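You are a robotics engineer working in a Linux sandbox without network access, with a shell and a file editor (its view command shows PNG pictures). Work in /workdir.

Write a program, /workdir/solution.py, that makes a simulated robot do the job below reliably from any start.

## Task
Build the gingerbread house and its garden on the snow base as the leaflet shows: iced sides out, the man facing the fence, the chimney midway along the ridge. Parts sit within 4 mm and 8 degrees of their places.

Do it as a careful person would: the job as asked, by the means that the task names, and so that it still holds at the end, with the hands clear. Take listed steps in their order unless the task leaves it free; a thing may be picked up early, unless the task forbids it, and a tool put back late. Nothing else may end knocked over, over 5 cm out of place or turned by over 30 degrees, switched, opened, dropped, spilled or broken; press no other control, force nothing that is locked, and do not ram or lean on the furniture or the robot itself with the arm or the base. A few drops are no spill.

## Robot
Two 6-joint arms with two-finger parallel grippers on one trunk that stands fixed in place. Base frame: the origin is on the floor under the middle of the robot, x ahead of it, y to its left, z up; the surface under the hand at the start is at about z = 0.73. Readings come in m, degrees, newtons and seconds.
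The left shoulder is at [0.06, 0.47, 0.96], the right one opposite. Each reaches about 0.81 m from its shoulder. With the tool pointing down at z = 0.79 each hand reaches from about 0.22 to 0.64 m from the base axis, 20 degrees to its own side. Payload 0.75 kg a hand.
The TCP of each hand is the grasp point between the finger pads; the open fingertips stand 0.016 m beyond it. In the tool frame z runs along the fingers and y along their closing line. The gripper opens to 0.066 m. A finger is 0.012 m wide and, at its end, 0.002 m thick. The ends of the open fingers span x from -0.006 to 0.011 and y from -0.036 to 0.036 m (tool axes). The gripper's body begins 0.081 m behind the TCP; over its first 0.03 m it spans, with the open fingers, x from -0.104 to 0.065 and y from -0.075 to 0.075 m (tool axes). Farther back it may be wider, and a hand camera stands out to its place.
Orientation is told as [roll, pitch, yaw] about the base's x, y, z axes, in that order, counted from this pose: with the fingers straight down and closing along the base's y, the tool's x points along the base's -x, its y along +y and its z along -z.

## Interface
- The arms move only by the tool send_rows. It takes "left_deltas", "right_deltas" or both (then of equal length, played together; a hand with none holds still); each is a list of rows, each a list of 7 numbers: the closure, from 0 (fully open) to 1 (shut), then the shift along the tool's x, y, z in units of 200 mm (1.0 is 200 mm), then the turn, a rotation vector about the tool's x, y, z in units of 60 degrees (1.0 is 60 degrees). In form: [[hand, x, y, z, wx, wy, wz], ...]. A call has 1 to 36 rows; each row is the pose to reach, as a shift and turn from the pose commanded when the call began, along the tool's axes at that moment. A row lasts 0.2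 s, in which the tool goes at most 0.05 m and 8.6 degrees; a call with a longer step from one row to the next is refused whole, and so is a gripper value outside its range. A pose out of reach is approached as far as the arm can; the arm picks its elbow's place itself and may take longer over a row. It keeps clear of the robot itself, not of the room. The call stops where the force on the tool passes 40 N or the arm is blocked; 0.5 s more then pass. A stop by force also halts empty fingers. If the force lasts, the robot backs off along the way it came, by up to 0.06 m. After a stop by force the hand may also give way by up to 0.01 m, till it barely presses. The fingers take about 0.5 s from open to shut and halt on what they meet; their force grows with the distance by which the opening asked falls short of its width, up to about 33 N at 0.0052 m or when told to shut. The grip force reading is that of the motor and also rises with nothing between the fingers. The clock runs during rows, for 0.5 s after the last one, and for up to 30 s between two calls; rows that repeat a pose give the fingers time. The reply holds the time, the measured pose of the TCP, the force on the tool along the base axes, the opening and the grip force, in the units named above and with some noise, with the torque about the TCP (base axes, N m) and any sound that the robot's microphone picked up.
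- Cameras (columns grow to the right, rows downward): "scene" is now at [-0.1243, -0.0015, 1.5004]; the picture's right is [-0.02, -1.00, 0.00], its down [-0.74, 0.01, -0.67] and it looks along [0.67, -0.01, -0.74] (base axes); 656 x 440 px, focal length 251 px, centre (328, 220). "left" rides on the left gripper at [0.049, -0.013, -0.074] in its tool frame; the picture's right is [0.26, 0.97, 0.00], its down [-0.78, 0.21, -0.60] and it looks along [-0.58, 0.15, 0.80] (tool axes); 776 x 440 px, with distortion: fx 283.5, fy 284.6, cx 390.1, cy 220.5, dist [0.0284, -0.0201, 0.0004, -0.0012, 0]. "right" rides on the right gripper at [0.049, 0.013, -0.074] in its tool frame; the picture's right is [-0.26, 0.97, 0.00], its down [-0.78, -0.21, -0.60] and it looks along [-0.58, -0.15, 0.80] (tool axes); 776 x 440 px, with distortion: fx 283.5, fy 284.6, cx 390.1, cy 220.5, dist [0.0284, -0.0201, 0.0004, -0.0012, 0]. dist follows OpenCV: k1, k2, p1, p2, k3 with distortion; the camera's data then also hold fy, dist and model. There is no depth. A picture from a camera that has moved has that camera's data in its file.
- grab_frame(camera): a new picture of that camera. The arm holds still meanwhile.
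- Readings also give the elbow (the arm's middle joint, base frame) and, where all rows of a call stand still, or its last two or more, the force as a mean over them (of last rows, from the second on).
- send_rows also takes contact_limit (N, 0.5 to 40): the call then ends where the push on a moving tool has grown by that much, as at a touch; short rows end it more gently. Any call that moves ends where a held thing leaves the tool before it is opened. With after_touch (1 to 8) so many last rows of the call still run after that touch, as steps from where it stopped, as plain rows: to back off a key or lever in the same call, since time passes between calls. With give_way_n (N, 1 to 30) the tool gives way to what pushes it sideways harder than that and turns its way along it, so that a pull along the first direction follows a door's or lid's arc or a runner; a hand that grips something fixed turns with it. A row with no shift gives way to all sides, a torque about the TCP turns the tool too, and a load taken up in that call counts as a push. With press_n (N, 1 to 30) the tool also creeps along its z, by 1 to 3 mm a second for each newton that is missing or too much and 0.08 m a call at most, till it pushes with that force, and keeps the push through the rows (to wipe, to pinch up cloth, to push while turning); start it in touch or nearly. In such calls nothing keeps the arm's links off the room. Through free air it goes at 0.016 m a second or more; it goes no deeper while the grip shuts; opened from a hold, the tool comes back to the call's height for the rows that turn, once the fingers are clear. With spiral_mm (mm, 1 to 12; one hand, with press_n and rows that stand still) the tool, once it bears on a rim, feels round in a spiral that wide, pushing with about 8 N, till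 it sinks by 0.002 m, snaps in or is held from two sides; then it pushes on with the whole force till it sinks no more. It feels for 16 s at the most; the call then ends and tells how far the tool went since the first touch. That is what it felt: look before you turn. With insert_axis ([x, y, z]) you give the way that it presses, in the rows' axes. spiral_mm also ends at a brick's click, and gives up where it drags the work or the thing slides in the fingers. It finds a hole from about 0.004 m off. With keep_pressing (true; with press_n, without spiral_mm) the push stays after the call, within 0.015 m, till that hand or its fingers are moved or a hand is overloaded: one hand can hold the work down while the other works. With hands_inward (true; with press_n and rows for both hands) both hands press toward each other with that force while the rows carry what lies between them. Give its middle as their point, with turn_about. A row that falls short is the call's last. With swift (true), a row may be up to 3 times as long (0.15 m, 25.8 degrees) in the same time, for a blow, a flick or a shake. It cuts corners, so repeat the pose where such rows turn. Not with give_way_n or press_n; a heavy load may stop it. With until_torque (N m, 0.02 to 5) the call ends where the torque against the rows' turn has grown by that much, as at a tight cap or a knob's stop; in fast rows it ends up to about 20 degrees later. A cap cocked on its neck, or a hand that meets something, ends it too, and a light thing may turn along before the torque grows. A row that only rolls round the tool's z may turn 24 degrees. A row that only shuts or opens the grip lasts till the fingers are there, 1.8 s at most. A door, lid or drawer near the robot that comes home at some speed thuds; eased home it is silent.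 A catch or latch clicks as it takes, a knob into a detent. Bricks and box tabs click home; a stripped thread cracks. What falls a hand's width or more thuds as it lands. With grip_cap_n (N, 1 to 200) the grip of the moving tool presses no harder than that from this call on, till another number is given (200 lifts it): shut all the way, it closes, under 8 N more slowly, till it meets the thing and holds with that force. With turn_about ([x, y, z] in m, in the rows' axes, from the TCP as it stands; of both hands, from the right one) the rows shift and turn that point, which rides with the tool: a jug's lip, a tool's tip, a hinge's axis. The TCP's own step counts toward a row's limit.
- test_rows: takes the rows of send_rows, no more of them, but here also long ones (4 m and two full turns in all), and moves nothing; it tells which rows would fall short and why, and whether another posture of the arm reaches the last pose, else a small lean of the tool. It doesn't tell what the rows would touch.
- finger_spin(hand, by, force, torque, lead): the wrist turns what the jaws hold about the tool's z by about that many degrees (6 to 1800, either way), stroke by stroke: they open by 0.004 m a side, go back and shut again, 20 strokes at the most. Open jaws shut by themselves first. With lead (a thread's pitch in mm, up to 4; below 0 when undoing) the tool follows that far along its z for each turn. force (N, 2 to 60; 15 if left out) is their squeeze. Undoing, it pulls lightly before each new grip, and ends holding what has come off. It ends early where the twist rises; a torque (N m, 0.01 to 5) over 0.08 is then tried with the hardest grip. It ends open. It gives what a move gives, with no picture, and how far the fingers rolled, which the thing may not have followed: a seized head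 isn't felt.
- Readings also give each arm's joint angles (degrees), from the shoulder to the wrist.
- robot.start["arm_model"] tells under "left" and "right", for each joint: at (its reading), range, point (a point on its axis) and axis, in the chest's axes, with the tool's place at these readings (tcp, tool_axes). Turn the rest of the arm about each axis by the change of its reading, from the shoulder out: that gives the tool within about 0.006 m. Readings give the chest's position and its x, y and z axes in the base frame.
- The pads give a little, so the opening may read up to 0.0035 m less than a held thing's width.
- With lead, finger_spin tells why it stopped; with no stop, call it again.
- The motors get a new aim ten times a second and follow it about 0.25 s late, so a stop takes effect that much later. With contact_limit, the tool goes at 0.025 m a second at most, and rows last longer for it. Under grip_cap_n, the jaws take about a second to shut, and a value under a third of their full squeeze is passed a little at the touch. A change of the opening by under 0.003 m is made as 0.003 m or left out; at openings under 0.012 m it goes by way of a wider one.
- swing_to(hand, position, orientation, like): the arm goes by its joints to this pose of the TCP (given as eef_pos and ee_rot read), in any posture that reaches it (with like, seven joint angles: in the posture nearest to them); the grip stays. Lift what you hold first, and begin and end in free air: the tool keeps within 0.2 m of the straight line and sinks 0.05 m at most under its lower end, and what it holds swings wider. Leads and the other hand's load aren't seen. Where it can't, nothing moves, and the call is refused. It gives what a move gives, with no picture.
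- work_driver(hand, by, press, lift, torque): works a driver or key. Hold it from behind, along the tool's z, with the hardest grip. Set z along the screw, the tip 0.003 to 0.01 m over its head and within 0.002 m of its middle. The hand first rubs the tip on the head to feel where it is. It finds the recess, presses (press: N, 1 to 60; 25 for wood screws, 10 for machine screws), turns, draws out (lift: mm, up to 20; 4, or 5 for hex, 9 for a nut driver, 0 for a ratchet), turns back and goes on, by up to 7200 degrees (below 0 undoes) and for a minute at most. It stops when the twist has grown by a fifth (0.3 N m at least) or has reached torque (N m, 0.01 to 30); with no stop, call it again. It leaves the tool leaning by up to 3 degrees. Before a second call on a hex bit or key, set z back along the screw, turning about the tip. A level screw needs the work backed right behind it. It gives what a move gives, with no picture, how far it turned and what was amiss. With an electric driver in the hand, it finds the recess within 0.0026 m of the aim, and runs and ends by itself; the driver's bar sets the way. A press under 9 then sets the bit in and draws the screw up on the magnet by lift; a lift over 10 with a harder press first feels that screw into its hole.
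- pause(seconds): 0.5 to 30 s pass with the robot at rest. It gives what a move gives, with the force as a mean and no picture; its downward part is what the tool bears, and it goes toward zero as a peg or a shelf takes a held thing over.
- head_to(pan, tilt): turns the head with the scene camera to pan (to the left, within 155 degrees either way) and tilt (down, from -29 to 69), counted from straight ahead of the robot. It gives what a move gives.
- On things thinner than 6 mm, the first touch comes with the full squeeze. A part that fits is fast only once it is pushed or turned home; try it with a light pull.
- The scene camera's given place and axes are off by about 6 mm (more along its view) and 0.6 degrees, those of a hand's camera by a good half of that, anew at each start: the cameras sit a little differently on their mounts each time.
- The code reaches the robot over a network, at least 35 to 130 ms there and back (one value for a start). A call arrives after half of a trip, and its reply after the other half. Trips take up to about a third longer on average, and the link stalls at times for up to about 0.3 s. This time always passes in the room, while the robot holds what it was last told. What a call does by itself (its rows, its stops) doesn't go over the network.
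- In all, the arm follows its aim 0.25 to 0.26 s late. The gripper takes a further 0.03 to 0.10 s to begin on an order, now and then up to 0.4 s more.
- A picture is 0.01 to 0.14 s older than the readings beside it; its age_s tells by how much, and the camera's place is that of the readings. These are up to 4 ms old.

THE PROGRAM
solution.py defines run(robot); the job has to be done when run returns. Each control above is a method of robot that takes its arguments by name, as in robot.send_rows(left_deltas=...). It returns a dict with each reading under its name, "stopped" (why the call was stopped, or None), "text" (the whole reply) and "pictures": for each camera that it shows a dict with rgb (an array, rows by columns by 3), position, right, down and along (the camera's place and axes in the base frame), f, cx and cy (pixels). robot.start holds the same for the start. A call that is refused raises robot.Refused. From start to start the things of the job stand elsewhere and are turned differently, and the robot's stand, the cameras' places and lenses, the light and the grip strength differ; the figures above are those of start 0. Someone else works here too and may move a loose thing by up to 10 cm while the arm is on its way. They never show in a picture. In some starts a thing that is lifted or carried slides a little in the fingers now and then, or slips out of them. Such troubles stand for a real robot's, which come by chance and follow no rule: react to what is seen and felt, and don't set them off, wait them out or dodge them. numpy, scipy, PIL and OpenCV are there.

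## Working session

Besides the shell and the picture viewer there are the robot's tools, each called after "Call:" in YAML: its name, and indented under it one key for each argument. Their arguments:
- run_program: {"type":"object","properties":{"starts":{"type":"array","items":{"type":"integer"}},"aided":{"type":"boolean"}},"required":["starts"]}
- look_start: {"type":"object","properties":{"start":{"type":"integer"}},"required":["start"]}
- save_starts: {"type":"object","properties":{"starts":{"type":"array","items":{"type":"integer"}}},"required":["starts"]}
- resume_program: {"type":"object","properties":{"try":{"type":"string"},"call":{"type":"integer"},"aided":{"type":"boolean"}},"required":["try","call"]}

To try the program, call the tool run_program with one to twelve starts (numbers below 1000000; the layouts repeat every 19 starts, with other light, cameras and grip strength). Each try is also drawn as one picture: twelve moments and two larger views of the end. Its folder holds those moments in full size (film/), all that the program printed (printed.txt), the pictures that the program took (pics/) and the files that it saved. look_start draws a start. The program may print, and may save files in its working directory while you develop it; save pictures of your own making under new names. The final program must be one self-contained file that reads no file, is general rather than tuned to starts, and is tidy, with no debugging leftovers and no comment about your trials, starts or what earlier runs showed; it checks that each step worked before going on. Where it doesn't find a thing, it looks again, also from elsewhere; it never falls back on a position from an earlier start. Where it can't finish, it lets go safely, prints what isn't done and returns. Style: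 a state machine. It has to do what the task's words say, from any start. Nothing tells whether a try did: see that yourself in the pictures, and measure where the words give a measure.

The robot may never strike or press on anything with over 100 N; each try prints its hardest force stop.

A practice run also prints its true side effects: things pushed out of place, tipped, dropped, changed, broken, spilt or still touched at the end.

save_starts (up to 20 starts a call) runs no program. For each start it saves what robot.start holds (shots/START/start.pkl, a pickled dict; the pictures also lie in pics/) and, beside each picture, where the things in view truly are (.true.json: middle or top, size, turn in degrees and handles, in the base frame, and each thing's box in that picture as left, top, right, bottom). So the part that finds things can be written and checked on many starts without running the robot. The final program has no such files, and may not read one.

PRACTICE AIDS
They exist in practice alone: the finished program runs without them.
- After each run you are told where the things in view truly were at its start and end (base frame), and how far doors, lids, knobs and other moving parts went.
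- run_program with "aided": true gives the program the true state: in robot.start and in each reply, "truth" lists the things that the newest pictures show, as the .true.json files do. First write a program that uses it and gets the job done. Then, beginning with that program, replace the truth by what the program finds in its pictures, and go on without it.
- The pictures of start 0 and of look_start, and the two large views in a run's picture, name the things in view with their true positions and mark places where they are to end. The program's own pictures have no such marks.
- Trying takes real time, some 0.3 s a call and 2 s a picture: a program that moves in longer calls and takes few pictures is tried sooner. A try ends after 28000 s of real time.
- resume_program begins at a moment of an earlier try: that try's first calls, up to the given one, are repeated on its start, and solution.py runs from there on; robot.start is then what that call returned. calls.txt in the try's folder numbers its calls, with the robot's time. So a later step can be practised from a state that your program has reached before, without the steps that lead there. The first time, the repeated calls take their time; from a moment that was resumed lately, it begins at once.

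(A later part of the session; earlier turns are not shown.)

Call:
run_program:
  starts: [304,216,316,317,318,319,320,321,322,323,324,325]
  aided: true

```text
start 304: the program ran to its end; ended at 1328 s after 924 calls; force stops 0; side effects: none; picture: runs/058_start304/film.png
truly, at the start (base frame, m): snow base middle [0.443, 0.009, 0.746], turned 50.0 degrees; gingerbread side wall middle [0.357, 0.335, 0.776], turned -90.0 degrees; gingerbread side wall middle [0.409, 0.335, 0.776], turned -90.0 degrees; gingerbread front gable middle [0.617, 0.335, 0.797], turned -90.0 degrees; gingerbread back gable middle [0.565, 0.335, 0.797], turned -90.0 degrees; gingerbread roof panel middle [0.461, 0.335, 0.784], turned -90.0 degrees; gingerbread roof panel middle [0.513, 0.335, 0.784], turned -90.0 degrees; gingerbread chimney middle [0.567, -0.325, 0.773], turned -89.0 degrees; forked tree half middle [0.432, -0.235, 0.771], turned -90.0 degrees; pointed tree half middle [0.497, -0.235, 0.774], turned -90.0 degrees; forked tree half middle [0.432, -0.325, 0.771], turned -90.0 degrees; pointed tree half middle [0.497, -0.325, 0.774], turned -90.0 degrees; gingerbread fence middle [0.367, -0.231, 0.76], turned -90.0 degrees; gingerbread fence middle [0.367, -0.329, 0.76], turned -90.0 degrees; gingerbread man middle [0.562, -0.223, 0.771], turned -90.0 degrees; red lollipop middle [0.603, -0.312, 0.754], turned -153.0 degrees
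truly, at the end (base frame, m): snow base middle [0.425, 0.0, 0.746], turned -39.0 degrees; gingerbread side wall middle [0.411, 0.055, 0.782], turned -129.0 degrees; gingerbread side wall middle [0.481, -0.001, 0.782], turned 51.0 degrees; gingerbread front gable middle [0.421, -0.004, 0.813], turned -39.0 degrees; gingerbread back gable middle [0.471, 0.059, 0.813], turned 141.0 degrees; gingerbread roof panel middle [0.418, 0.051, 0.841], turned -129.0 degrees; gingerbread roof panel middle [0.474, 0.004, 0.841], turned 51.0 degrees; gingerbread chimney middle [0.446, 0.028, 0.89], turned -39.0 degrees; forked tree half middle [0.479, -0.095, 0.776], turned 141.0 degrees; pointed tree half middle [0.479, -0.095, 0.79], turned 52.0 degrees; forked tree half middle [0.32, 0.032, 0.776], turned -39.0 degrees; pointed tree half middle [0.32, 0.033, 0.79], turned -128.0 degrees; gingerbread fence middle [0.322, -0.04, 0.765], turned -39.0 degrees; gingerbread fence middle [0.41, -0.109, 0.765], turned -39.0 degrees; gingerbread man middle [0.364, -0.019, 0.777], turned -39.0 degrees; red lollipop middle [0.553, -0.012, 0.777], turned 126.0 degrees
NOTES 203 right wall j3; 603 man j3; 670 right loll j0 BAD; 702 right loll j0 BAD; 747 hand lolli; 762 hand lolli; 814 left lolli j0 BAD
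OFF [] calls 924 t 1328.2 real 2887 cpu 168

start 216: the program ran to its end; ended at 1123 s after 725 calls; force stops 0; side effects: none; picture: runs/058_start216/film.png
truly, at the start (base frame, m): snow base middle [0.4, 0.073, 0.746], turned -50.0 degrees; gingerbread side wall middle [0.257, 0.335, 0.776], turned -90.0 degrees; gingerbread side wall middle [0.309, 0.335, 0.776], turned -90.0 degrees; gingerbread front gable middle [0.517, 0.335, 0.797], turned -90.0 degrees; gingerbread back gable middle [0.465, 0.335, 0.797], turned -90.0 degrees; gingerbread roof panel middle [0.361, 0.335, 0.784], turned -90.0 degrees; gingerbread roof panel middle [0.413, 0.335, 0.784], turned -90.0 degrees; gingerbread chimney middle [0.467, -0.325, 0.773], turned -90.0 degrees; forked tree half middle [0.332, -0.235, 0.771], turned -90.0 degrees; pointed tree half middle [0.397, -0.235, 0.774], turned -90.0 degrees; forked tree half middle [0.332, -0.325, 0.771], turned -90.0 degrees; pointed tree half middle [0.397, -0.325, 0.774], turned -90.0 degrees; gingerbread fence middle [0.267, -0.231, 0.76], turned -90.0 degrees; gingerbread fence middle [0.267, -0.329, 0.76], turned -90.0 degrees; gingerbread man middle [0.462, -0.223, 0.771], turned -90.0 degrees; red lollipop middle [0.529, -0.315, 0.772], turned -90.0 degrees
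truly, at the end (base frame, m): snow base middle [0.427, 0.002, 0.746], turned -39.0 degrees; gingerbread side wall middle [0.413, 0.058, 0.782], turned -129.0 degrees; gingerbread side wall middle [0.483, 0.001, 0.782], turned 51.0 degrees; gingerbread front gable middle [0.423, -0.001, 0.813], turned -39.0 degrees; gingerbread back gable middle [0.473, 0.061, 0.813], turned 141.0 degrees; gingerbread roof panel middle [0.476, 0.007, 0.841], turned 51.0 degrees; gingerbread roof panel middle [0.42, 0.053, 0.841], turned -129.0 degrees; gingerbread chimney middle [0.448, 0.031, 0.89], turned 141.0 degrees; forked tree half middle [0.323, 0.036, 0.776], turned -38.0 degrees; pointed tree half middle [0.483, -0.092, 0.79], turned -129.0 degrees; forked tree half middle [0.482, -0.092, 0.776], turned -39.0 degrees; pointed tree half middle [0.323, 0.036, 0.79], turned -128.0 degrees; gingerbread fence middle [0.324, -0.037, 0.765], turned -39.0 degrees; gingerbread fence middle [0.411, -0.107, 0.765], turned -39.0 degrees; gingerbread man middle [0.367, -0.016, 0.777], turned -38.0 degrees; red lollipop middle [0.555, -0.01, 0.777], turned -130.0 degrees
NOTES 223 note roof; 243 pres roof; 248 hand roof; 263 hand roof
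OFF [] calls 725 t 1123.4 real 2408 cpu 158

start 316: the program ran to its end; ended at 1041 s after 650 calls; force stops 0; side effects: none; picture: runs/058_start316/film.png
truly, at the start (base frame, m): snow base middle [0.444, 0.048, 0.746], turned -80.0 degrees; gingerbread side wall middle [0.357, 0.335, 0.776], turned -90.0 degrees; gingerbread side wall middle [0.409, 0.335, 0.776], turned -90.0 degrees; gingerbread front gable middle [0.617, 0.335, 0.797], turned -90.0 degrees; gingerbread back gable middle [0.565, 0.335, 0.797], turned -90.0 degrees; gingerbread roof panel middle [0.461, 0.335, 0.784], turned -90.0 degrees; gingerbread roof panel middle [0.513, 0.335, 0.784], turned -90.0 degrees; gingerbread chimney middle [0.567, -0.325, 0.773], turned -90.0 degrees; forked tree half middle [0.432, -0.235, 0.771], turned -90.0 degrees; pointed tree half middle [0.497, -0.235, 0.774], turned -90.0 degrees; forked tree half middle [0.432, -0.325, 0.771], turned -90.0 degrees; pointed tree half middle [0.497, -0.325, 0.774], turned -90.0 degrees; gingerbread fence middle [0.367, -0.231, 0.76], turned -90.0 degrees; gingerbread fence middle [0.367, -0.329, 0.76], turned -90.0 degrees; gingerbread man middle [0.562, -0.223, 0.771], turned -90.0 degrees; red lollipop middle [0.629, -0.315, 0.772], turned -90.0 degrees
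truly, at the end (base frame, m): snow base middle [0.427, 0.002, 0.746], turned -38.0 degrees; gingerbread side wall middle [0.484, 0.002, 0.782], turned 52.0 degrees; gingerbread side wall middle [0.413, 0.058, 0.782], turned -128.0 degrees; gingerbread front gable middle [0.424, -0.001, 0.813], turned -38.0 degrees; gingerbread back gable middle [0.473, 0.061, 0.813], turned 142.0 degrees; gingerbread roof panel middle [0.477, 0.008, 0.841], turned 52.0 degrees; gingerbread roof panel middle [0.421, 0.053, 0.841], turned -128.0 degrees; gingerbread chimney middle [0.449, 0.031, 0.89], turned -38.0 degrees; forked tree half middle [0.323, 0.034, 0.776], turned 144.0 degrees; pointed tree half middle [0.323, 0.035, 0.79], turned -128.0 degrees; forked tree half middle [0.483, -0.093, 0.776], turned 141.0 degrees; pointed tree half middle [0.483, -0.094, 0.79], turned 53.0 degrees; gingerbread fence middle [0.412, -0.107, 0.765], turned -39.0 degrees; gingerbread fence middle [0.324, -0.038, 0.765], turned -38.0 degrees; gingerbread man middle [0.367, -0.017, 0.777], turned -38.0 degrees; red lollipop middle [0.555, -0.01, 0.777], turned -8.0 degrees
NOTES 527 hand lolli
OFF [] calls 650 t 1040.6 real 2186 cpu 131

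start 317: the program ran to its end; ended at 1194 s after 779 calls; force stops 0; side effects: none; picture: runs/058_start317/film.png
truly, at the start (base frame, m): snow base middle [0.366, -0.037, 0.746], turned 178.0 degrees; gingerbread side wall middle [0.307, 0.335, 0.776], turned -90.0 degrees; gingerbread side wall middle [0.359, 0.335, 0.776], turned -90.0 degrees; gingerbread front gable middle [0.567, 0.335, 0.797], turned -90.0 degrees; gingerbread back gable middle [0.515, 0.335, 0.797], turned -90.0 degrees; gingerbread roof panel middle [0.411, 0.335, 0.784], turned -90.0 degrees; gingerbread roof panel middle [0.463, 0.335, 0.784], turned -90.0 degrees; gingerbread chimney middle [0.517, -0.325, 0.773], turned -90.0 degrees; forked tree half middle [0.382, -0.235, 0.771], turned -90.0 degrees; pointed tree half middle [0.447, -0.235, 0.774], turned -90.0 degrees; forked tree half middle [0.382, -0.325, 0.771], turned -90.0 degrees; pointed tree half middle [0.447, -0.325, 0.774], turned -90.0 degrees; gingerbread fence middle [0.317, -0.231, 0.76], turned -90.0 degrees; gingerbread fence middle [0.317, -0.329, 0.76], turned -90.0 degrees; gingerbread man middle [0.512, -0.223, 0.771], turned -90.0 degrees; red lollipop middle [0.594, -0.324, 0.772], turned 41.0 degrees
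truly, at the end (base frame, m): snow base middle [0.433, -0.001, 0.746], turned -40.0 degrees; gingerbread side wall middle [0.42, 0.055, 0.782], turned -130.0 degrees; gingerbread side wall middle [0.489, -0.003, 0.782], turned 50.0 degrees; gingerbread front gable middle [0.428, -0.004, 0.813], turned -40.0 degrees; gingerbread back gable middle [0.48, 0.056, 0.813], turned 140.0 degrees; gingerbread roof panel middle [0.481, 0.002, 0.841], turned 50.0 degrees; gingerbread roof panel middle [0.427, 0.05, 0.841], turned -130.0 degrees; gingerbread chimney middle [0.454, 0.026, 0.89], turned -40.0 degrees; forked tree half middle [0.329, 0.034, 0.776], turned -40.0 degrees; pointed tree half middle [0.485, -0.096, 0.79], turned -130.0 degrees; forked tree half middle [0.486, -0.096, 0.776], turned -40.0 degrees; pointed tree half middle [0.328, 0.034, 0.79], turned -131.0 degrees; gingerbread fence middle [0.329, -0.037, 0.765], turned -40.0 degrees; gingerbread fence middle [0.415, -0.109, 0.765], turned -40.0 degrees; gingerbread man middle [0.372, -0.018, 0.777], turned -40.0 degrees; red lollipop middle [0.56, -0.015, 0.777], turned 90.0 degrees
NOTES 20 surv None; 68 surv None; 331 right roof j2 BAD; 331 pres roof; 637 right loll j0 BAD
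OFF [] calls 779 t 1194.4 real 2592 cpu 167

start 318: the program ran to its end; ended at 1264 s after 817 calls; force stops 0; side effects: none; picture: runs/058_start318/film.png
truly, at the start (base frame, m): snow base middle [0.464, 0.005, 0.746], turned 27.0 degrees; gingerbread side wall middle [0.357, 0.335, 0.776], turned -90.0 degrees; gingerbread side wall middle [0.409, 0.335, 0.776], turned -90.0 degrees; gingerbread front gable middle [0.617, 0.335, 0.797], turned -90.0 degrees; gingerbread back gable middle [0.565, 0.335, 0.797], turned -90.0 degrees; gingerbread roof panel middle [0.461, 0.335, 0.784], turned -90.0 degrees; gingerbread roof panel middle [0.513, 0.335, 0.784], turned -90.0 degrees; gingerbread chimney middle [0.567, -0.325, 0.773], turned -90.0 degrees; forked tree half middle [0.432, -0.235, 0.771], turned -90.0 degrees; pointed tree half middle [0.497, -0.235, 0.774], turned -90.0 degrees; forked tree half middle [0.432, -0.325, 0.771], turned -90.0 degrees; pointed tree half middle [0.497, -0.325, 0.774], turned -90.0 degrees; gingerbread fence middle [0.367, -0.231, 0.76], turned -90.0 degrees; gingerbread fence middle [0.367, -0.329, 0.76], turned -90.0 degrees; gingerbread man middle [0.562, -0.223, 0.771], turned -90.0 degrees; red lollipop middle [0.613, -0.341, 0.752], turned 71.0 degrees
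truly, at the end (base frame, m): snow base middle [0.422, -0.001, 0.746], turned -38.0 degrees; gingerbread side wall middle [0.407, 0.054, 0.782], turned -128.0 degrees; gingerbread side wall middle [0.479, -0.001, 0.782], turned 52.0 degrees; gingerbread front gable middle [0.418, -0.005, 0.813], turned -38.0 degrees; gingerbread back gable middle [0.467, 0.058, 0.813], turned 142.0 degrees; gingerbread roof panel middle [0.471, 0.004, 0.841], turned 52.0 degrees; gingerbread roof panel middle [0.414, 0.049, 0.841], turned -128.0 degrees; gingerbread chimney middle [0.442, 0.026, 0.89], turned -38.0 degrees; forked tree half middle [0.317, 0.029, 0.776], turned -38.0 degrees; pointed tree half middle [0.478, -0.095, 0.79], turned -128.0 degrees; forked tree half middle [0.478, -0.095, 0.776], turned 142.0 degrees; pointed tree half middle [0.318, 0.029, 0.79], turned -127.0 degrees; gingerbread fence middle [0.408, -0.11, 0.765], turned -38.0 degrees; gingerbread fence middle [0.319, -0.042, 0.765], turned -38.0 degrees; gingerbread man middle [0.362, -0.02, 0.777], turned -38.0 degrees; red lollipop middle [0.38, 0.12, 0.777], turned -126.0 degrees
NOTES 307 right roof j1 BAD; 307 pres roof; 620 right loll j0 BAD; 654 right loll j0 BAD; 697 hand lolli
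OFF [] calls 817 t 1264.1 real 2777 cpu 164

start 319: the program ran to its end; ended at 1294 s after 852 calls; force stops 0; side effects: none; picture: runs/058_start319/film.png
truly, at the start (base frame, m): snow base middle [0.401, 0.109, 0.746], turned -90.0 degrees; gingerbread side wall middle [0.257, 0.335, 0.776], turned -90.0 degrees; gingerbread side wall middle [0.309, 0.335, 0.776], turned -90.0 degrees; gingerbread front gable middle [0.517, 0.335, 0.797], turned -90.0 degrees; gingerbread back gable middle [0.465, 0.335, 0.797], turned -90.0 degrees; gingerbread roof panel middle [0.361, 0.335, 0.784], turned -90.0 degrees; gingerbread roof panel middle [0.413, 0.335, 0.784], turned -90.0 degrees; gingerbread chimney middle [0.467, -0.325, 0.773], turned -90.0 degrees; forked tree half middle [0.332, -0.235, 0.771], turned -90.0 degrees; pointed tree half middle [0.397, -0.235, 0.774], turned -90.0 degrees; forked tree half middle [0.332, -0.325, 0.771], turned -90.0 degrees; pointed tree half middle [0.397, -0.325, 0.774], turned -90.0 degrees; gingerbread fence middle [0.267, -0.231, 0.76], turned -90.0 degrees; gingerbread fence middle [0.267, -0.329, 0.76], turned -90.0 degrees; gingerbread man middle [0.462, -0.223, 0.771], turned -90.0 degrees; red lollipop middle [0.514, -0.342, 0.749], turned 13.0 degrees
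truly, at the end (base frame, m): snow base middle [0.432, 0.0, 0.746], turned -38.0 degrees; gingerbread side wall middle [0.489, 0.001, 0.782], turned 52.0 degrees; gingerbread side wall middle [0.418, 0.056, 0.782], turned -128.0 degrees; gingerbread front gable middle [0.429, -0.003, 0.813], turned -38.0 degrees; gingerbread back gable middle [0.478, 0.06, 0.813], turned 142.0 degrees; gingerbread roof panel middle [0.426, 0.051, 0.841], turned -128.0 degrees; gingerbread roof panel middle [0.482, 0.005, 0.841], turned 52.0 degrees; gingerbread chimney middle [0.454, 0.029, 0.89], turned 142.0 degrees; forked tree half middle [0.327, 0.031, 0.776], turned -38.0 degrees; pointed tree half middle [0.49, -0.093, 0.79], turned -128.0 degrees; forked tree half middle [0.489, -0.094, 0.776], turned 142.0 degrees; pointed tree half middle [0.327, 0.031, 0.79], turned 52.0 degrees; gingerbread fence middle [0.33, -0.041, 0.765], turned -38.0 degrees; gingerbread fence middle [0.418, -0.109, 0.765], turned -38.0 degrees; gingerbread man middle [0.373, -0.02, 0.777], turned -38.0 degrees; red lollipop middle [0.561, -0.01, 0.777], turned 174.0 degrees
NOTES 291 no clear way; 533 hand lolli; 547 hand lolli; 599 right loll j0 BAD; 637 right loll j0 BAD; 687 hand lolli; 703 hand lolli; 746 left lolli j0 BAD
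OFF [] calls 852 t 1294.2 real 2808 cpu 178

start 320: the program ran to its end; ended at 1191 s after 802 calls; force stops 0; side effects: none; picture: runs/058_start320/film.png
truly, at the start (base frame, m): snow base middle [0.419, 0.002, 0.746], turned -128.0 degrees; gingerbread side wall middle [0.356, 0.334, 0.776], turned -90.0 degrees; gingerbread side wall middle [0.408, 0.334, 0.776], turned -90.0 degrees; gingerbread front gable middle [0.616, 0.335, 0.797], turned -90.0 degrees; gingerbread back gable middle [0.564, 0.335, 0.797], turned -90.0 degrees; gingerbread roof panel middle [0.46, 0.334, 0.784], turned -90.0 degrees; gingerbread roof panel middle [0.512, 0.335, 0.784], turned -90.0 degrees; gingerbread chimney middle [0.569, -0.325, 0.773], turned -90.0 degrees; forked tree half middle [0.433, -0.236, 0.771], turned -90.0 degrees; pointed tree half middle [0.498, -0.236, 0.774], turned -90.0 degrees; forked tree half middle [0.434, -0.326, 0.771], turned -90.0 degrees; pointed tree half middle [0.499, -0.326, 0.774], turned -90.0 degrees; gingerbread fence middle [0.368, -0.232, 0.76], turned -90.0 degrees; gingerbread fence middle [0.369, -0.33, 0.76], turned -90.0 degrees; gingerbread man middle [0.563, -0.223, 0.771], turned -90.0 degrees; red lollipop middle [0.649, -0.311, 0.759], turned 86.0 degrees
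truly, at the end (base frame, m): snow base middle [0.424, 0.005, 0.746], turned -39.0 degrees; gingerbread side wall middle [0.411, 0.061, 0.782], turned -129.0 degrees; gingerbread side wall middle [0.481, 0.004, 0.782], turned 51.0 degrees; gingerbread front gable middle [0.42, 0.002, 0.813], turned -39.0 degrees; gingerbread back gable middle [0.47, 0.064, 0.813], turned 141.0 degrees; gingerbread roof panel middle [0.474, 0.01, 0.841], turned 51.0 degrees; gingerbread roof panel middle [0.417, 0.056, 0.841], turned -129.0 degrees; gingerbread chimney middle [0.445, 0.033, 0.89], turned -39.0 degrees; forked tree half middle [0.479, -0.09, 0.776], turned -39.0 degrees; pointed tree half middle [0.48, -0.09, 0.79], turned -129.0 degrees; forked tree half middle [0.32, 0.037, 0.776], turned -39.0 degrees; pointed tree half middle [0.321, 0.037, 0.79], turned -128.0 degrees; gingerbread fence middle [0.408, -0.104, 0.765], turned -39.0 degrees; gingerbread fence middle [0.321, -0.035, 0.765], turned -39.0 degrees; gingerbread man middle [0.364, -0.014, 0.777], turned -39.0 degrees; red lollipop middle [0.553, -0.008, 0.777], turned 175.0 degrees
NOTES 253 right roof j1 BAD; 253 pres roof; 436 right fork j5; 613 hand lolli; 628 hand lolli; 673 left lolli j0 BAD
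OFF [] calls 802 t 1190.7 real 2730 cpu 156

start 321: the program ran to its end; ended at 1177 s after 783 calls; force stops 0; side effects: none; picture: runs/058_start321/film.png
truly, at the start (base frame, m): snow base middle [0.42, -0.001, 0.746], turned -113.0 degrees; gingerbread side wall middle [0.307, 0.335, 0.776], turned -90.0 degrees; gingerbread side wall middle [0.359, 0.335, 0.776], turned -90.0 degrees; gingerbread front gable middle [0.567, 0.335, 0.797], turned -90.0 degrees; gingerbread back gable middle [0.515, 0.335, 0.797], turned -90.0 degrees; gingerbread roof panel middle [0.411, 0.335, 0.784], turned -90.0 degrees; gingerbread roof panel middle [0.463, 0.335, 0.784], turned -90.0 degrees; gingerbread chimney middle [0.517, -0.325, 0.773], turned -90.0 degrees; forked tree half middle [0.382, -0.235, 0.771], turned -90.0 degrees; pointed tree half middle [0.447, -0.235, 0.774], turned -90.0 degrees; forked tree half middle [0.382, -0.325, 0.771], turned -90.0 degrees; pointed tree half middle [0.447, -0.325, 0.774], turned -90.0 degrees; gingerbread fence middle [0.317, -0.231, 0.76], turned -90.0 degrees; gingerbread fence middle [0.317, -0.329, 0.76], turned -90.0 degrees; gingerbread man middle [0.512, -0.223, 0.771], turned -90.0 degrees; red lollipop middle [0.593, -0.341, 0.741], turned 118.0 degrees
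truly, at the end (base frame, m): snow base middle [0.432, -0.004, 0.746], turned -40.0 degrees; gingerbread side wall middle [0.42, 0.051, 0.782], turned -131.0 degrees; gingerbread side wall middle [0.489, -0.006, 0.782], turned 49.0 degrees; gingerbread front gable middle [0.428, -0.007, 0.813], turned -40.0 degrees; gingerbread back gable middle [0.48, 0.053, 0.813], turned 140.0 degrees; gingerbread roof panel middle [0.482, 0.0, 0.841], turned 49.0 degrees; gingerbread roof panel middle [0.427, 0.047, 0.841], turned -131.0 degrees; gingerbread chimney middle [0.455, 0.023, 0.89], turned -41.0 degrees; forked tree half middle [0.328, 0.031, 0.776], turned 140.0 degrees; pointed tree half middle [0.483, -0.101, 0.79], turned 50.0 degrees; forked tree half middle [0.484, -0.101, 0.776], turned -40.0 degrees; pointed tree half middle [0.328, 0.031, 0.79], turned 50.0 degrees; gingerbread fence middle [0.414, -0.112, 0.765], turned -40.0 degrees; gingerbread fence middle [0.329, -0.041, 0.765], turned -40.0 degrees; gingerbread man middle [0.371, -0.021, 0.777], turned -40.0 degrees; red lollipop middle [0.395, 0.119, 0.777], turned -61.0 degrees
NOTES 496 hand lolli; 535 left lolli j0 BAD; 570 right loll j0 BAD; 615 hand lolli; 667 left lolli j0 BAD
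OFF [] calls 783 t 1176.8 real 2643 cpu 156

start 322: the program ran to its end; ended at 1019 s after 661 calls; force stops 0; side effects: none; picture: runs/058_start322/film.png
truly, at the start (base frame, m): snow base middle [0.451, 0.016, 0.746], turned -172.0 degrees; gingerbread side wall middle [0.357, 0.335, 0.776], turned -90.0 degrees; gingerbread side wall middle [0.409, 0.335, 0.776], turned -90.0 degrees; gingerbread front gable middle [0.617, 0.335, 0.797], turned -90.0 degrees; gingerbread back gable middle [0.565, 0.335, 0.797], turned -90.0 degrees; gingerbread roof panel middle [0.461, 0.335, 0.784], turned -90.0 degrees; gingerbread roof panel middle [0.513, 0.335, 0.784], turned -90.0 degrees; gingerbread chimney middle [0.567, -0.325, 0.773], turned -90.0 degrees; forked tree half middle [0.432, -0.235, 0.771], turned -90.0 degrees; pointed tree half middle [0.497, -0.235, 0.774], turned -90.0 degrees; forked tree half middle [0.432, -0.325, 0.771], turned -90.0 degrees; pointed tree half middle [0.497, -0.325, 0.774], turned -90.0 degrees; gingerbread fence middle [0.367, -0.231, 0.76], turned -90.0 degrees; gingerbread fence middle [0.367, -0.329, 0.76], turned -90.0 degrees; gingerbread man middle [0.562, -0.223, 0.771], turned -90.0 degrees; red lollipop middle [0.629, -0.315, 0.772], turned -90.0 degrees
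truly, at the end (base frame, m): snow base middle [0.426, 0.003, 0.746], turned -38.0 degrees; gingerbread side wall middle [0.483, 0.003, 0.782], turned 52.0 degrees; gingerbread side wall middle [0.412, 0.059, 0.782], turned -128.0 degrees; gingerbread front gable middle [0.423, 0.0, 0.813], turned -38.0 degrees; gingerbread back gable middle [0.472, 0.063, 0.813], turned 142.0 degrees; gingerbread roof panel middle [0.475, 0.008, 0.841], turned 52.0 degrees; gingerbread roof panel middle [0.42, 0.055, 0.841], turned -128.0 degrees; gingerbread chimney middle [0.448, 0.032, 0.89], turned -38.0 degrees; forked tree half middle [0.482, -0.091, 0.776], turned 142.0 degrees; pointed tree half middle [0.482, -0.091, 0.79], turned -128.0 degrees; forked tree half middle [0.321, 0.036, 0.776], turned -38.0 degrees; pointed tree half middle [0.322, 0.036, 0.79], turned -128.0 degrees; gingerbread fence middle [0.324, -0.037, 0.765], turned -38.0 degrees; gingerbread fence middle [0.412, -0.106, 0.765], turned -38.0 degrees; gingerbread man middle [0.366, -0.016, 0.777], turned -37.0 degrees; red lollipop middle [0.554, -0.008, 0.777], turned -20.0 degrees
NOTES 507 man j4
OFF [] calls 661 t 1018.6 real 2284 cpu 138

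start 323: the program ran to its end; ended at 1324 s after 868 calls; force stops 0; side effects: none; picture: runs/058_start323/film.png
truly, at the start (base frame, m): snow base middle [0.443, 0.009, 0.746], turned 50.0 degrees; gingerbread side wall middle [0.357, 0.335, 0.776], turned -90.0 degrees; gingerbread side wall middle [0.409, 0.335, 0.776], turned -90.0 degrees; gingerbread front gable middle [0.617, 0.335, 0.797], turned -90.0 degrees; gingerbread back gable middle [0.565, 0.335, 0.797], turned -90.0 degrees; gingerbread roof panel middle [0.461, 0.335, 0.784], turned -90.0 degrees; gingerbread roof panel middle [0.513, 0.335, 0.784], turned -90.0 degrees; gingerbread chimney middle [0.567, -0.325, 0.773], turned -89.0 degrees; forked tree half middle [0.432, -0.235, 0.771], turned -90.0 degrees; pointed tree half middle [0.497, -0.235, 0.774], turned -90.0 degrees; forked tree half middle [0.432, -0.325, 0.771], turned -90.0 degrees; pointed tree half middle [0.497, -0.325, 0.774], turned -90.0 degrees; gingerbread fence middle [0.367, -0.231, 0.76], turned -90.0 degrees; gingerbread fence middle [0.367, -0.329, 0.76], turned -90.0 degrees; gingerbread man middle [0.562, -0.223, 0.771], turned -90.0 degrees; red lollipop middle [0.603, -0.312, 0.754], turned -153.0 degrees
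truly, at the end (base frame, m): snow base middle [0.425, 0.001, 0.746], turned -39.0 degrees; gingerbread side wall middle [0.412, 0.057, 0.782], turned -130.0 degrees; gingerbread side wall middle [0.482, 0.0, 0.782], turned 50.0 degrees; gingerbread front gable middle [0.421, -0.002, 0.813], turned -40.0 degrees; gingerbread back gable middle [0.472, 0.06, 0.813], turned 140.0 degrees; gingerbread roof panel middle [0.419, 0.052, 0.841], turned -130.0 degrees; gingerbread roof panel middle [0.474, 0.005, 0.841], turned 50.0 degrees; gingerbread chimney middle [0.446, 0.029, 0.89], turned -40.0 degrees; forked tree half middle [0.321, 0.036, 0.776], turned 141.0 degrees; pointed tree half middle [0.321, 0.036, 0.79], turned -131.0 degrees; forked tree half middle [0.479, -0.094, 0.776], turned -39.0 degrees; pointed tree half middle [0.48, -0.095, 0.79], turned 51.0 degrees; gingerbread fence middle [0.321, -0.037, 0.765], turned -39.0 degrees; gingerbread fence middle [0.409, -0.107, 0.765], turned -39.0 degrees; gingerbread man middle [0.364, -0.016, 0.777], turned -39.0 degrees; red lollipop middle [0.553, -0.012, 0.777], turned 171.0 degrees
NOTES 578 right loll j0 BAD; 613 right loll j0 BAD; 659 hand lolli; 674 hand lolli; 722 left lolli j0 BAD; 809 left fence j3
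OFF [] calls 868 t 1323.7 real 2965 cpu 167

start 324: the program ran to its end; ended at 1431 s after 1023 calls; force stops 0; side effects: none; picture: runs/058_start324/film.png
truly, at the start (base frame, m): snow base middle [0.52, 0.006, 0.746], turned -64.0 degrees; gingerbread side wall middle [0.407, 0.335, 0.776], turned -90.0 degrees; gingerbread side wall middle [0.459, 0.335, 0.776], turned -90.0 degrees; gingerbread front gable middle [0.667, 0.335, 0.797], turned -90.0 degrees; gingerbread back gable middle [0.615, 0.335, 0.797], turned -90.0 degrees; gingerbread roof panel middle [0.511, 0.335, 0.784], turned -90.0 degrees; gingerbread roof panel middle [0.563, 0.335, 0.784], turned -90.0 degrees; gingerbread chimney middle [0.617, -0.325, 0.773], turned -90.0 degrees; forked tree half middle [0.482, -0.235, 0.771], turned -90.0 degrees; pointed tree half middle [0.547, -0.235, 0.774], turned -90.0 degrees; forked tree half middle [0.482, -0.325, 0.771], turned -90.0 degrees; pointed tree half middle [0.547, -0.325, 0.774], turned -90.0 degrees; gingerbread fence middle [0.417, -0.231, 0.76], turned -90.0 degrees; gingerbread fence middle [0.417, -0.329, 0.76], turned -90.0 degrees; gingerbread man middle [0.612, -0.223, 0.771], turned -90.0 degrees; red lollipop middle [0.687, -0.339, 0.741], turned 99.0 degrees
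truly, at the end (base frame, m): snow base middle [0.452, -0.001, 0.746], turned -39.0 degrees; gingerbread side wall middle [0.509, -0.001, 0.782], turned 51.0 degrees; gingerbread side wall middle [0.439, 0.056, 0.782], turned -129.0 degrees; gingerbread front gable middle [0.448, -0.003, 0.813], turned -39.0 degrees; gingerbread back gable middle [0.499, 0.059, 0.813], turned 141.0 degrees; gingerbread roof panel middle [0.446, 0.051, 0.841], turned -129.0 degrees; gingerbread roof panel middle [0.501, 0.004, 0.841], turned 51.0 degrees; gingerbread chimney middle [0.473, 0.027, 0.89], turned -39.0 degrees; forked tree half middle [0.347, 0.033, 0.776], turned 141.0 degrees; pointed tree half middle [0.507, -0.097, 0.79], turned -129.0 degrees; forked tree half middle [0.506, -0.096, 0.776], turned -39.0 degrees; pointed tree half middle [0.347, 0.033, 0.79], turned -129.0 degrees; gingerbread fence middle [0.348, -0.039, 0.765], turned -39.0 degrees; gingerbread fence middle [0.436, -0.11, 0.765], turned -39.0 degrees; gingerbread man middle [0.391, -0.018, 0.777], turned -39.0 degrees; red lollipop middle [0.58, -0.014, 0.777], turned -91.0 degrees
NOTES 246 right roof j1 BAD; 246 pres roof; 531 man j5; 560 hand lolli; 604 left lolli j0 BAD; 654 right loll j0 BAD; 688 right loll j0 BAD; 726 right loll j0 BAD; 777 hand lolli; 832 left lolli j0 BAD; 868 left lolli j0 BAD; 914 left lolli j0 BAD
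OFF [] calls 1023 t 1430.5 real 3313 cpu 177

start 325: the program ran to its end; ended at 1387 s after 982 calls; force stops 0; side effects: none; picture: runs/058_start325/film.png
truly, at the start (base frame, m): snow base middle [0.449, -0.002, 0.746], turned -117.0 degrees; gingerbread side wall middle [0.357, 0.335, 0.776], turned -90.0 degrees; gingerbread side wall middle [0.409, 0.335, 0.776], turned -90.0 degrees; gingerbread front gable middle [0.617, 0.335, 0.797], turned -90.0 degrees; gingerbread back gable middle [0.565, 0.335, 0.797], turned -90.0 degrees; gingerbread roof panel middle [0.461, 0.335, 0.784], turned -90.0 degrees; gingerbread roof panel middle [0.513, 0.335, 0.784], turned -90.0 degrees; gingerbread chimney middle [0.567, -0.325, 0.773], turned -90.0 degrees; forked tree half middle [0.432, -0.235, 0.771], turned -90.0 degrees; pointed tree half middle [0.497, -0.235, 0.774], turned -90.0 degrees; forked tree half middle [0.432, -0.325, 0.771], turned -90.0 degrees; pointed tree half middle [0.497, -0.325, 0.774], turned -90.0 degrees; gingerbread fence middle [0.367, -0.231, 0.76], turned -90.0 degrees; gingerbread fence middle [0.367, -0.329, 0.76], turned -90.0 degrees; gingerbread man middle [0.562, -0.223, 0.771], turned -90.0 degrees; red lollipop middle [0.629, -0.315, 0.772], turned -90.0 degrees
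truly, at the end (base frame, m): snow base middle [0.434, -0.003, 0.746], turned -39.0 degrees; gingerbread side wall middle [0.491, -0.004, 0.782], turned 51.0 degrees; gingerbread side wall middle [0.42, 0.052, 0.782], turned -129.0 degrees; gingerbread front gable middle [0.43, -0.007, 0.813], turned -39.0 degrees; gingerbread back gable middle [0.48, 0.055, 0.813], turned 141.0 degrees; gingerbread roof panel middle [0.427, 0.048, 0.841], turned -129.0 degrees; gingerbread roof panel middle [0.483, 0.002, 0.841], turned 51.0 degrees; gingerbread chimney middle [0.456, 0.025, 0.89], turned -39.0 degrees; forked tree half middle [0.329, 0.03, 0.776], turned -38.0 degrees; pointed tree half middle [0.33, 0.03, 0.79], turned -128.0 degrees; forked tree half middle [0.489, -0.097, 0.776], turned 141.0 degrees; pointed tree half middle [0.489, -0.096, 0.79], turned 52.0 degrees; gingerbread fence middle [0.418, -0.112, 0.765], turned -39.0 degrees; gingerbread fence middle [0.331, -0.042, 0.765], turned -39.0 degrees; gingerbread man middle [0.373, -0.021, 0.777], turned -38.0 degrees; red lollipop middle [0.394, 0.119, 0.777], turned -168.0 degrees
NOTES 635 left lolli j0 BAD; 685 left lolli j0 BAD; 733 left lolli j0 BAD; 939 right loll j0 BAD
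OFF [] calls 982 t 1387.0 real 3704 cpu 165
```

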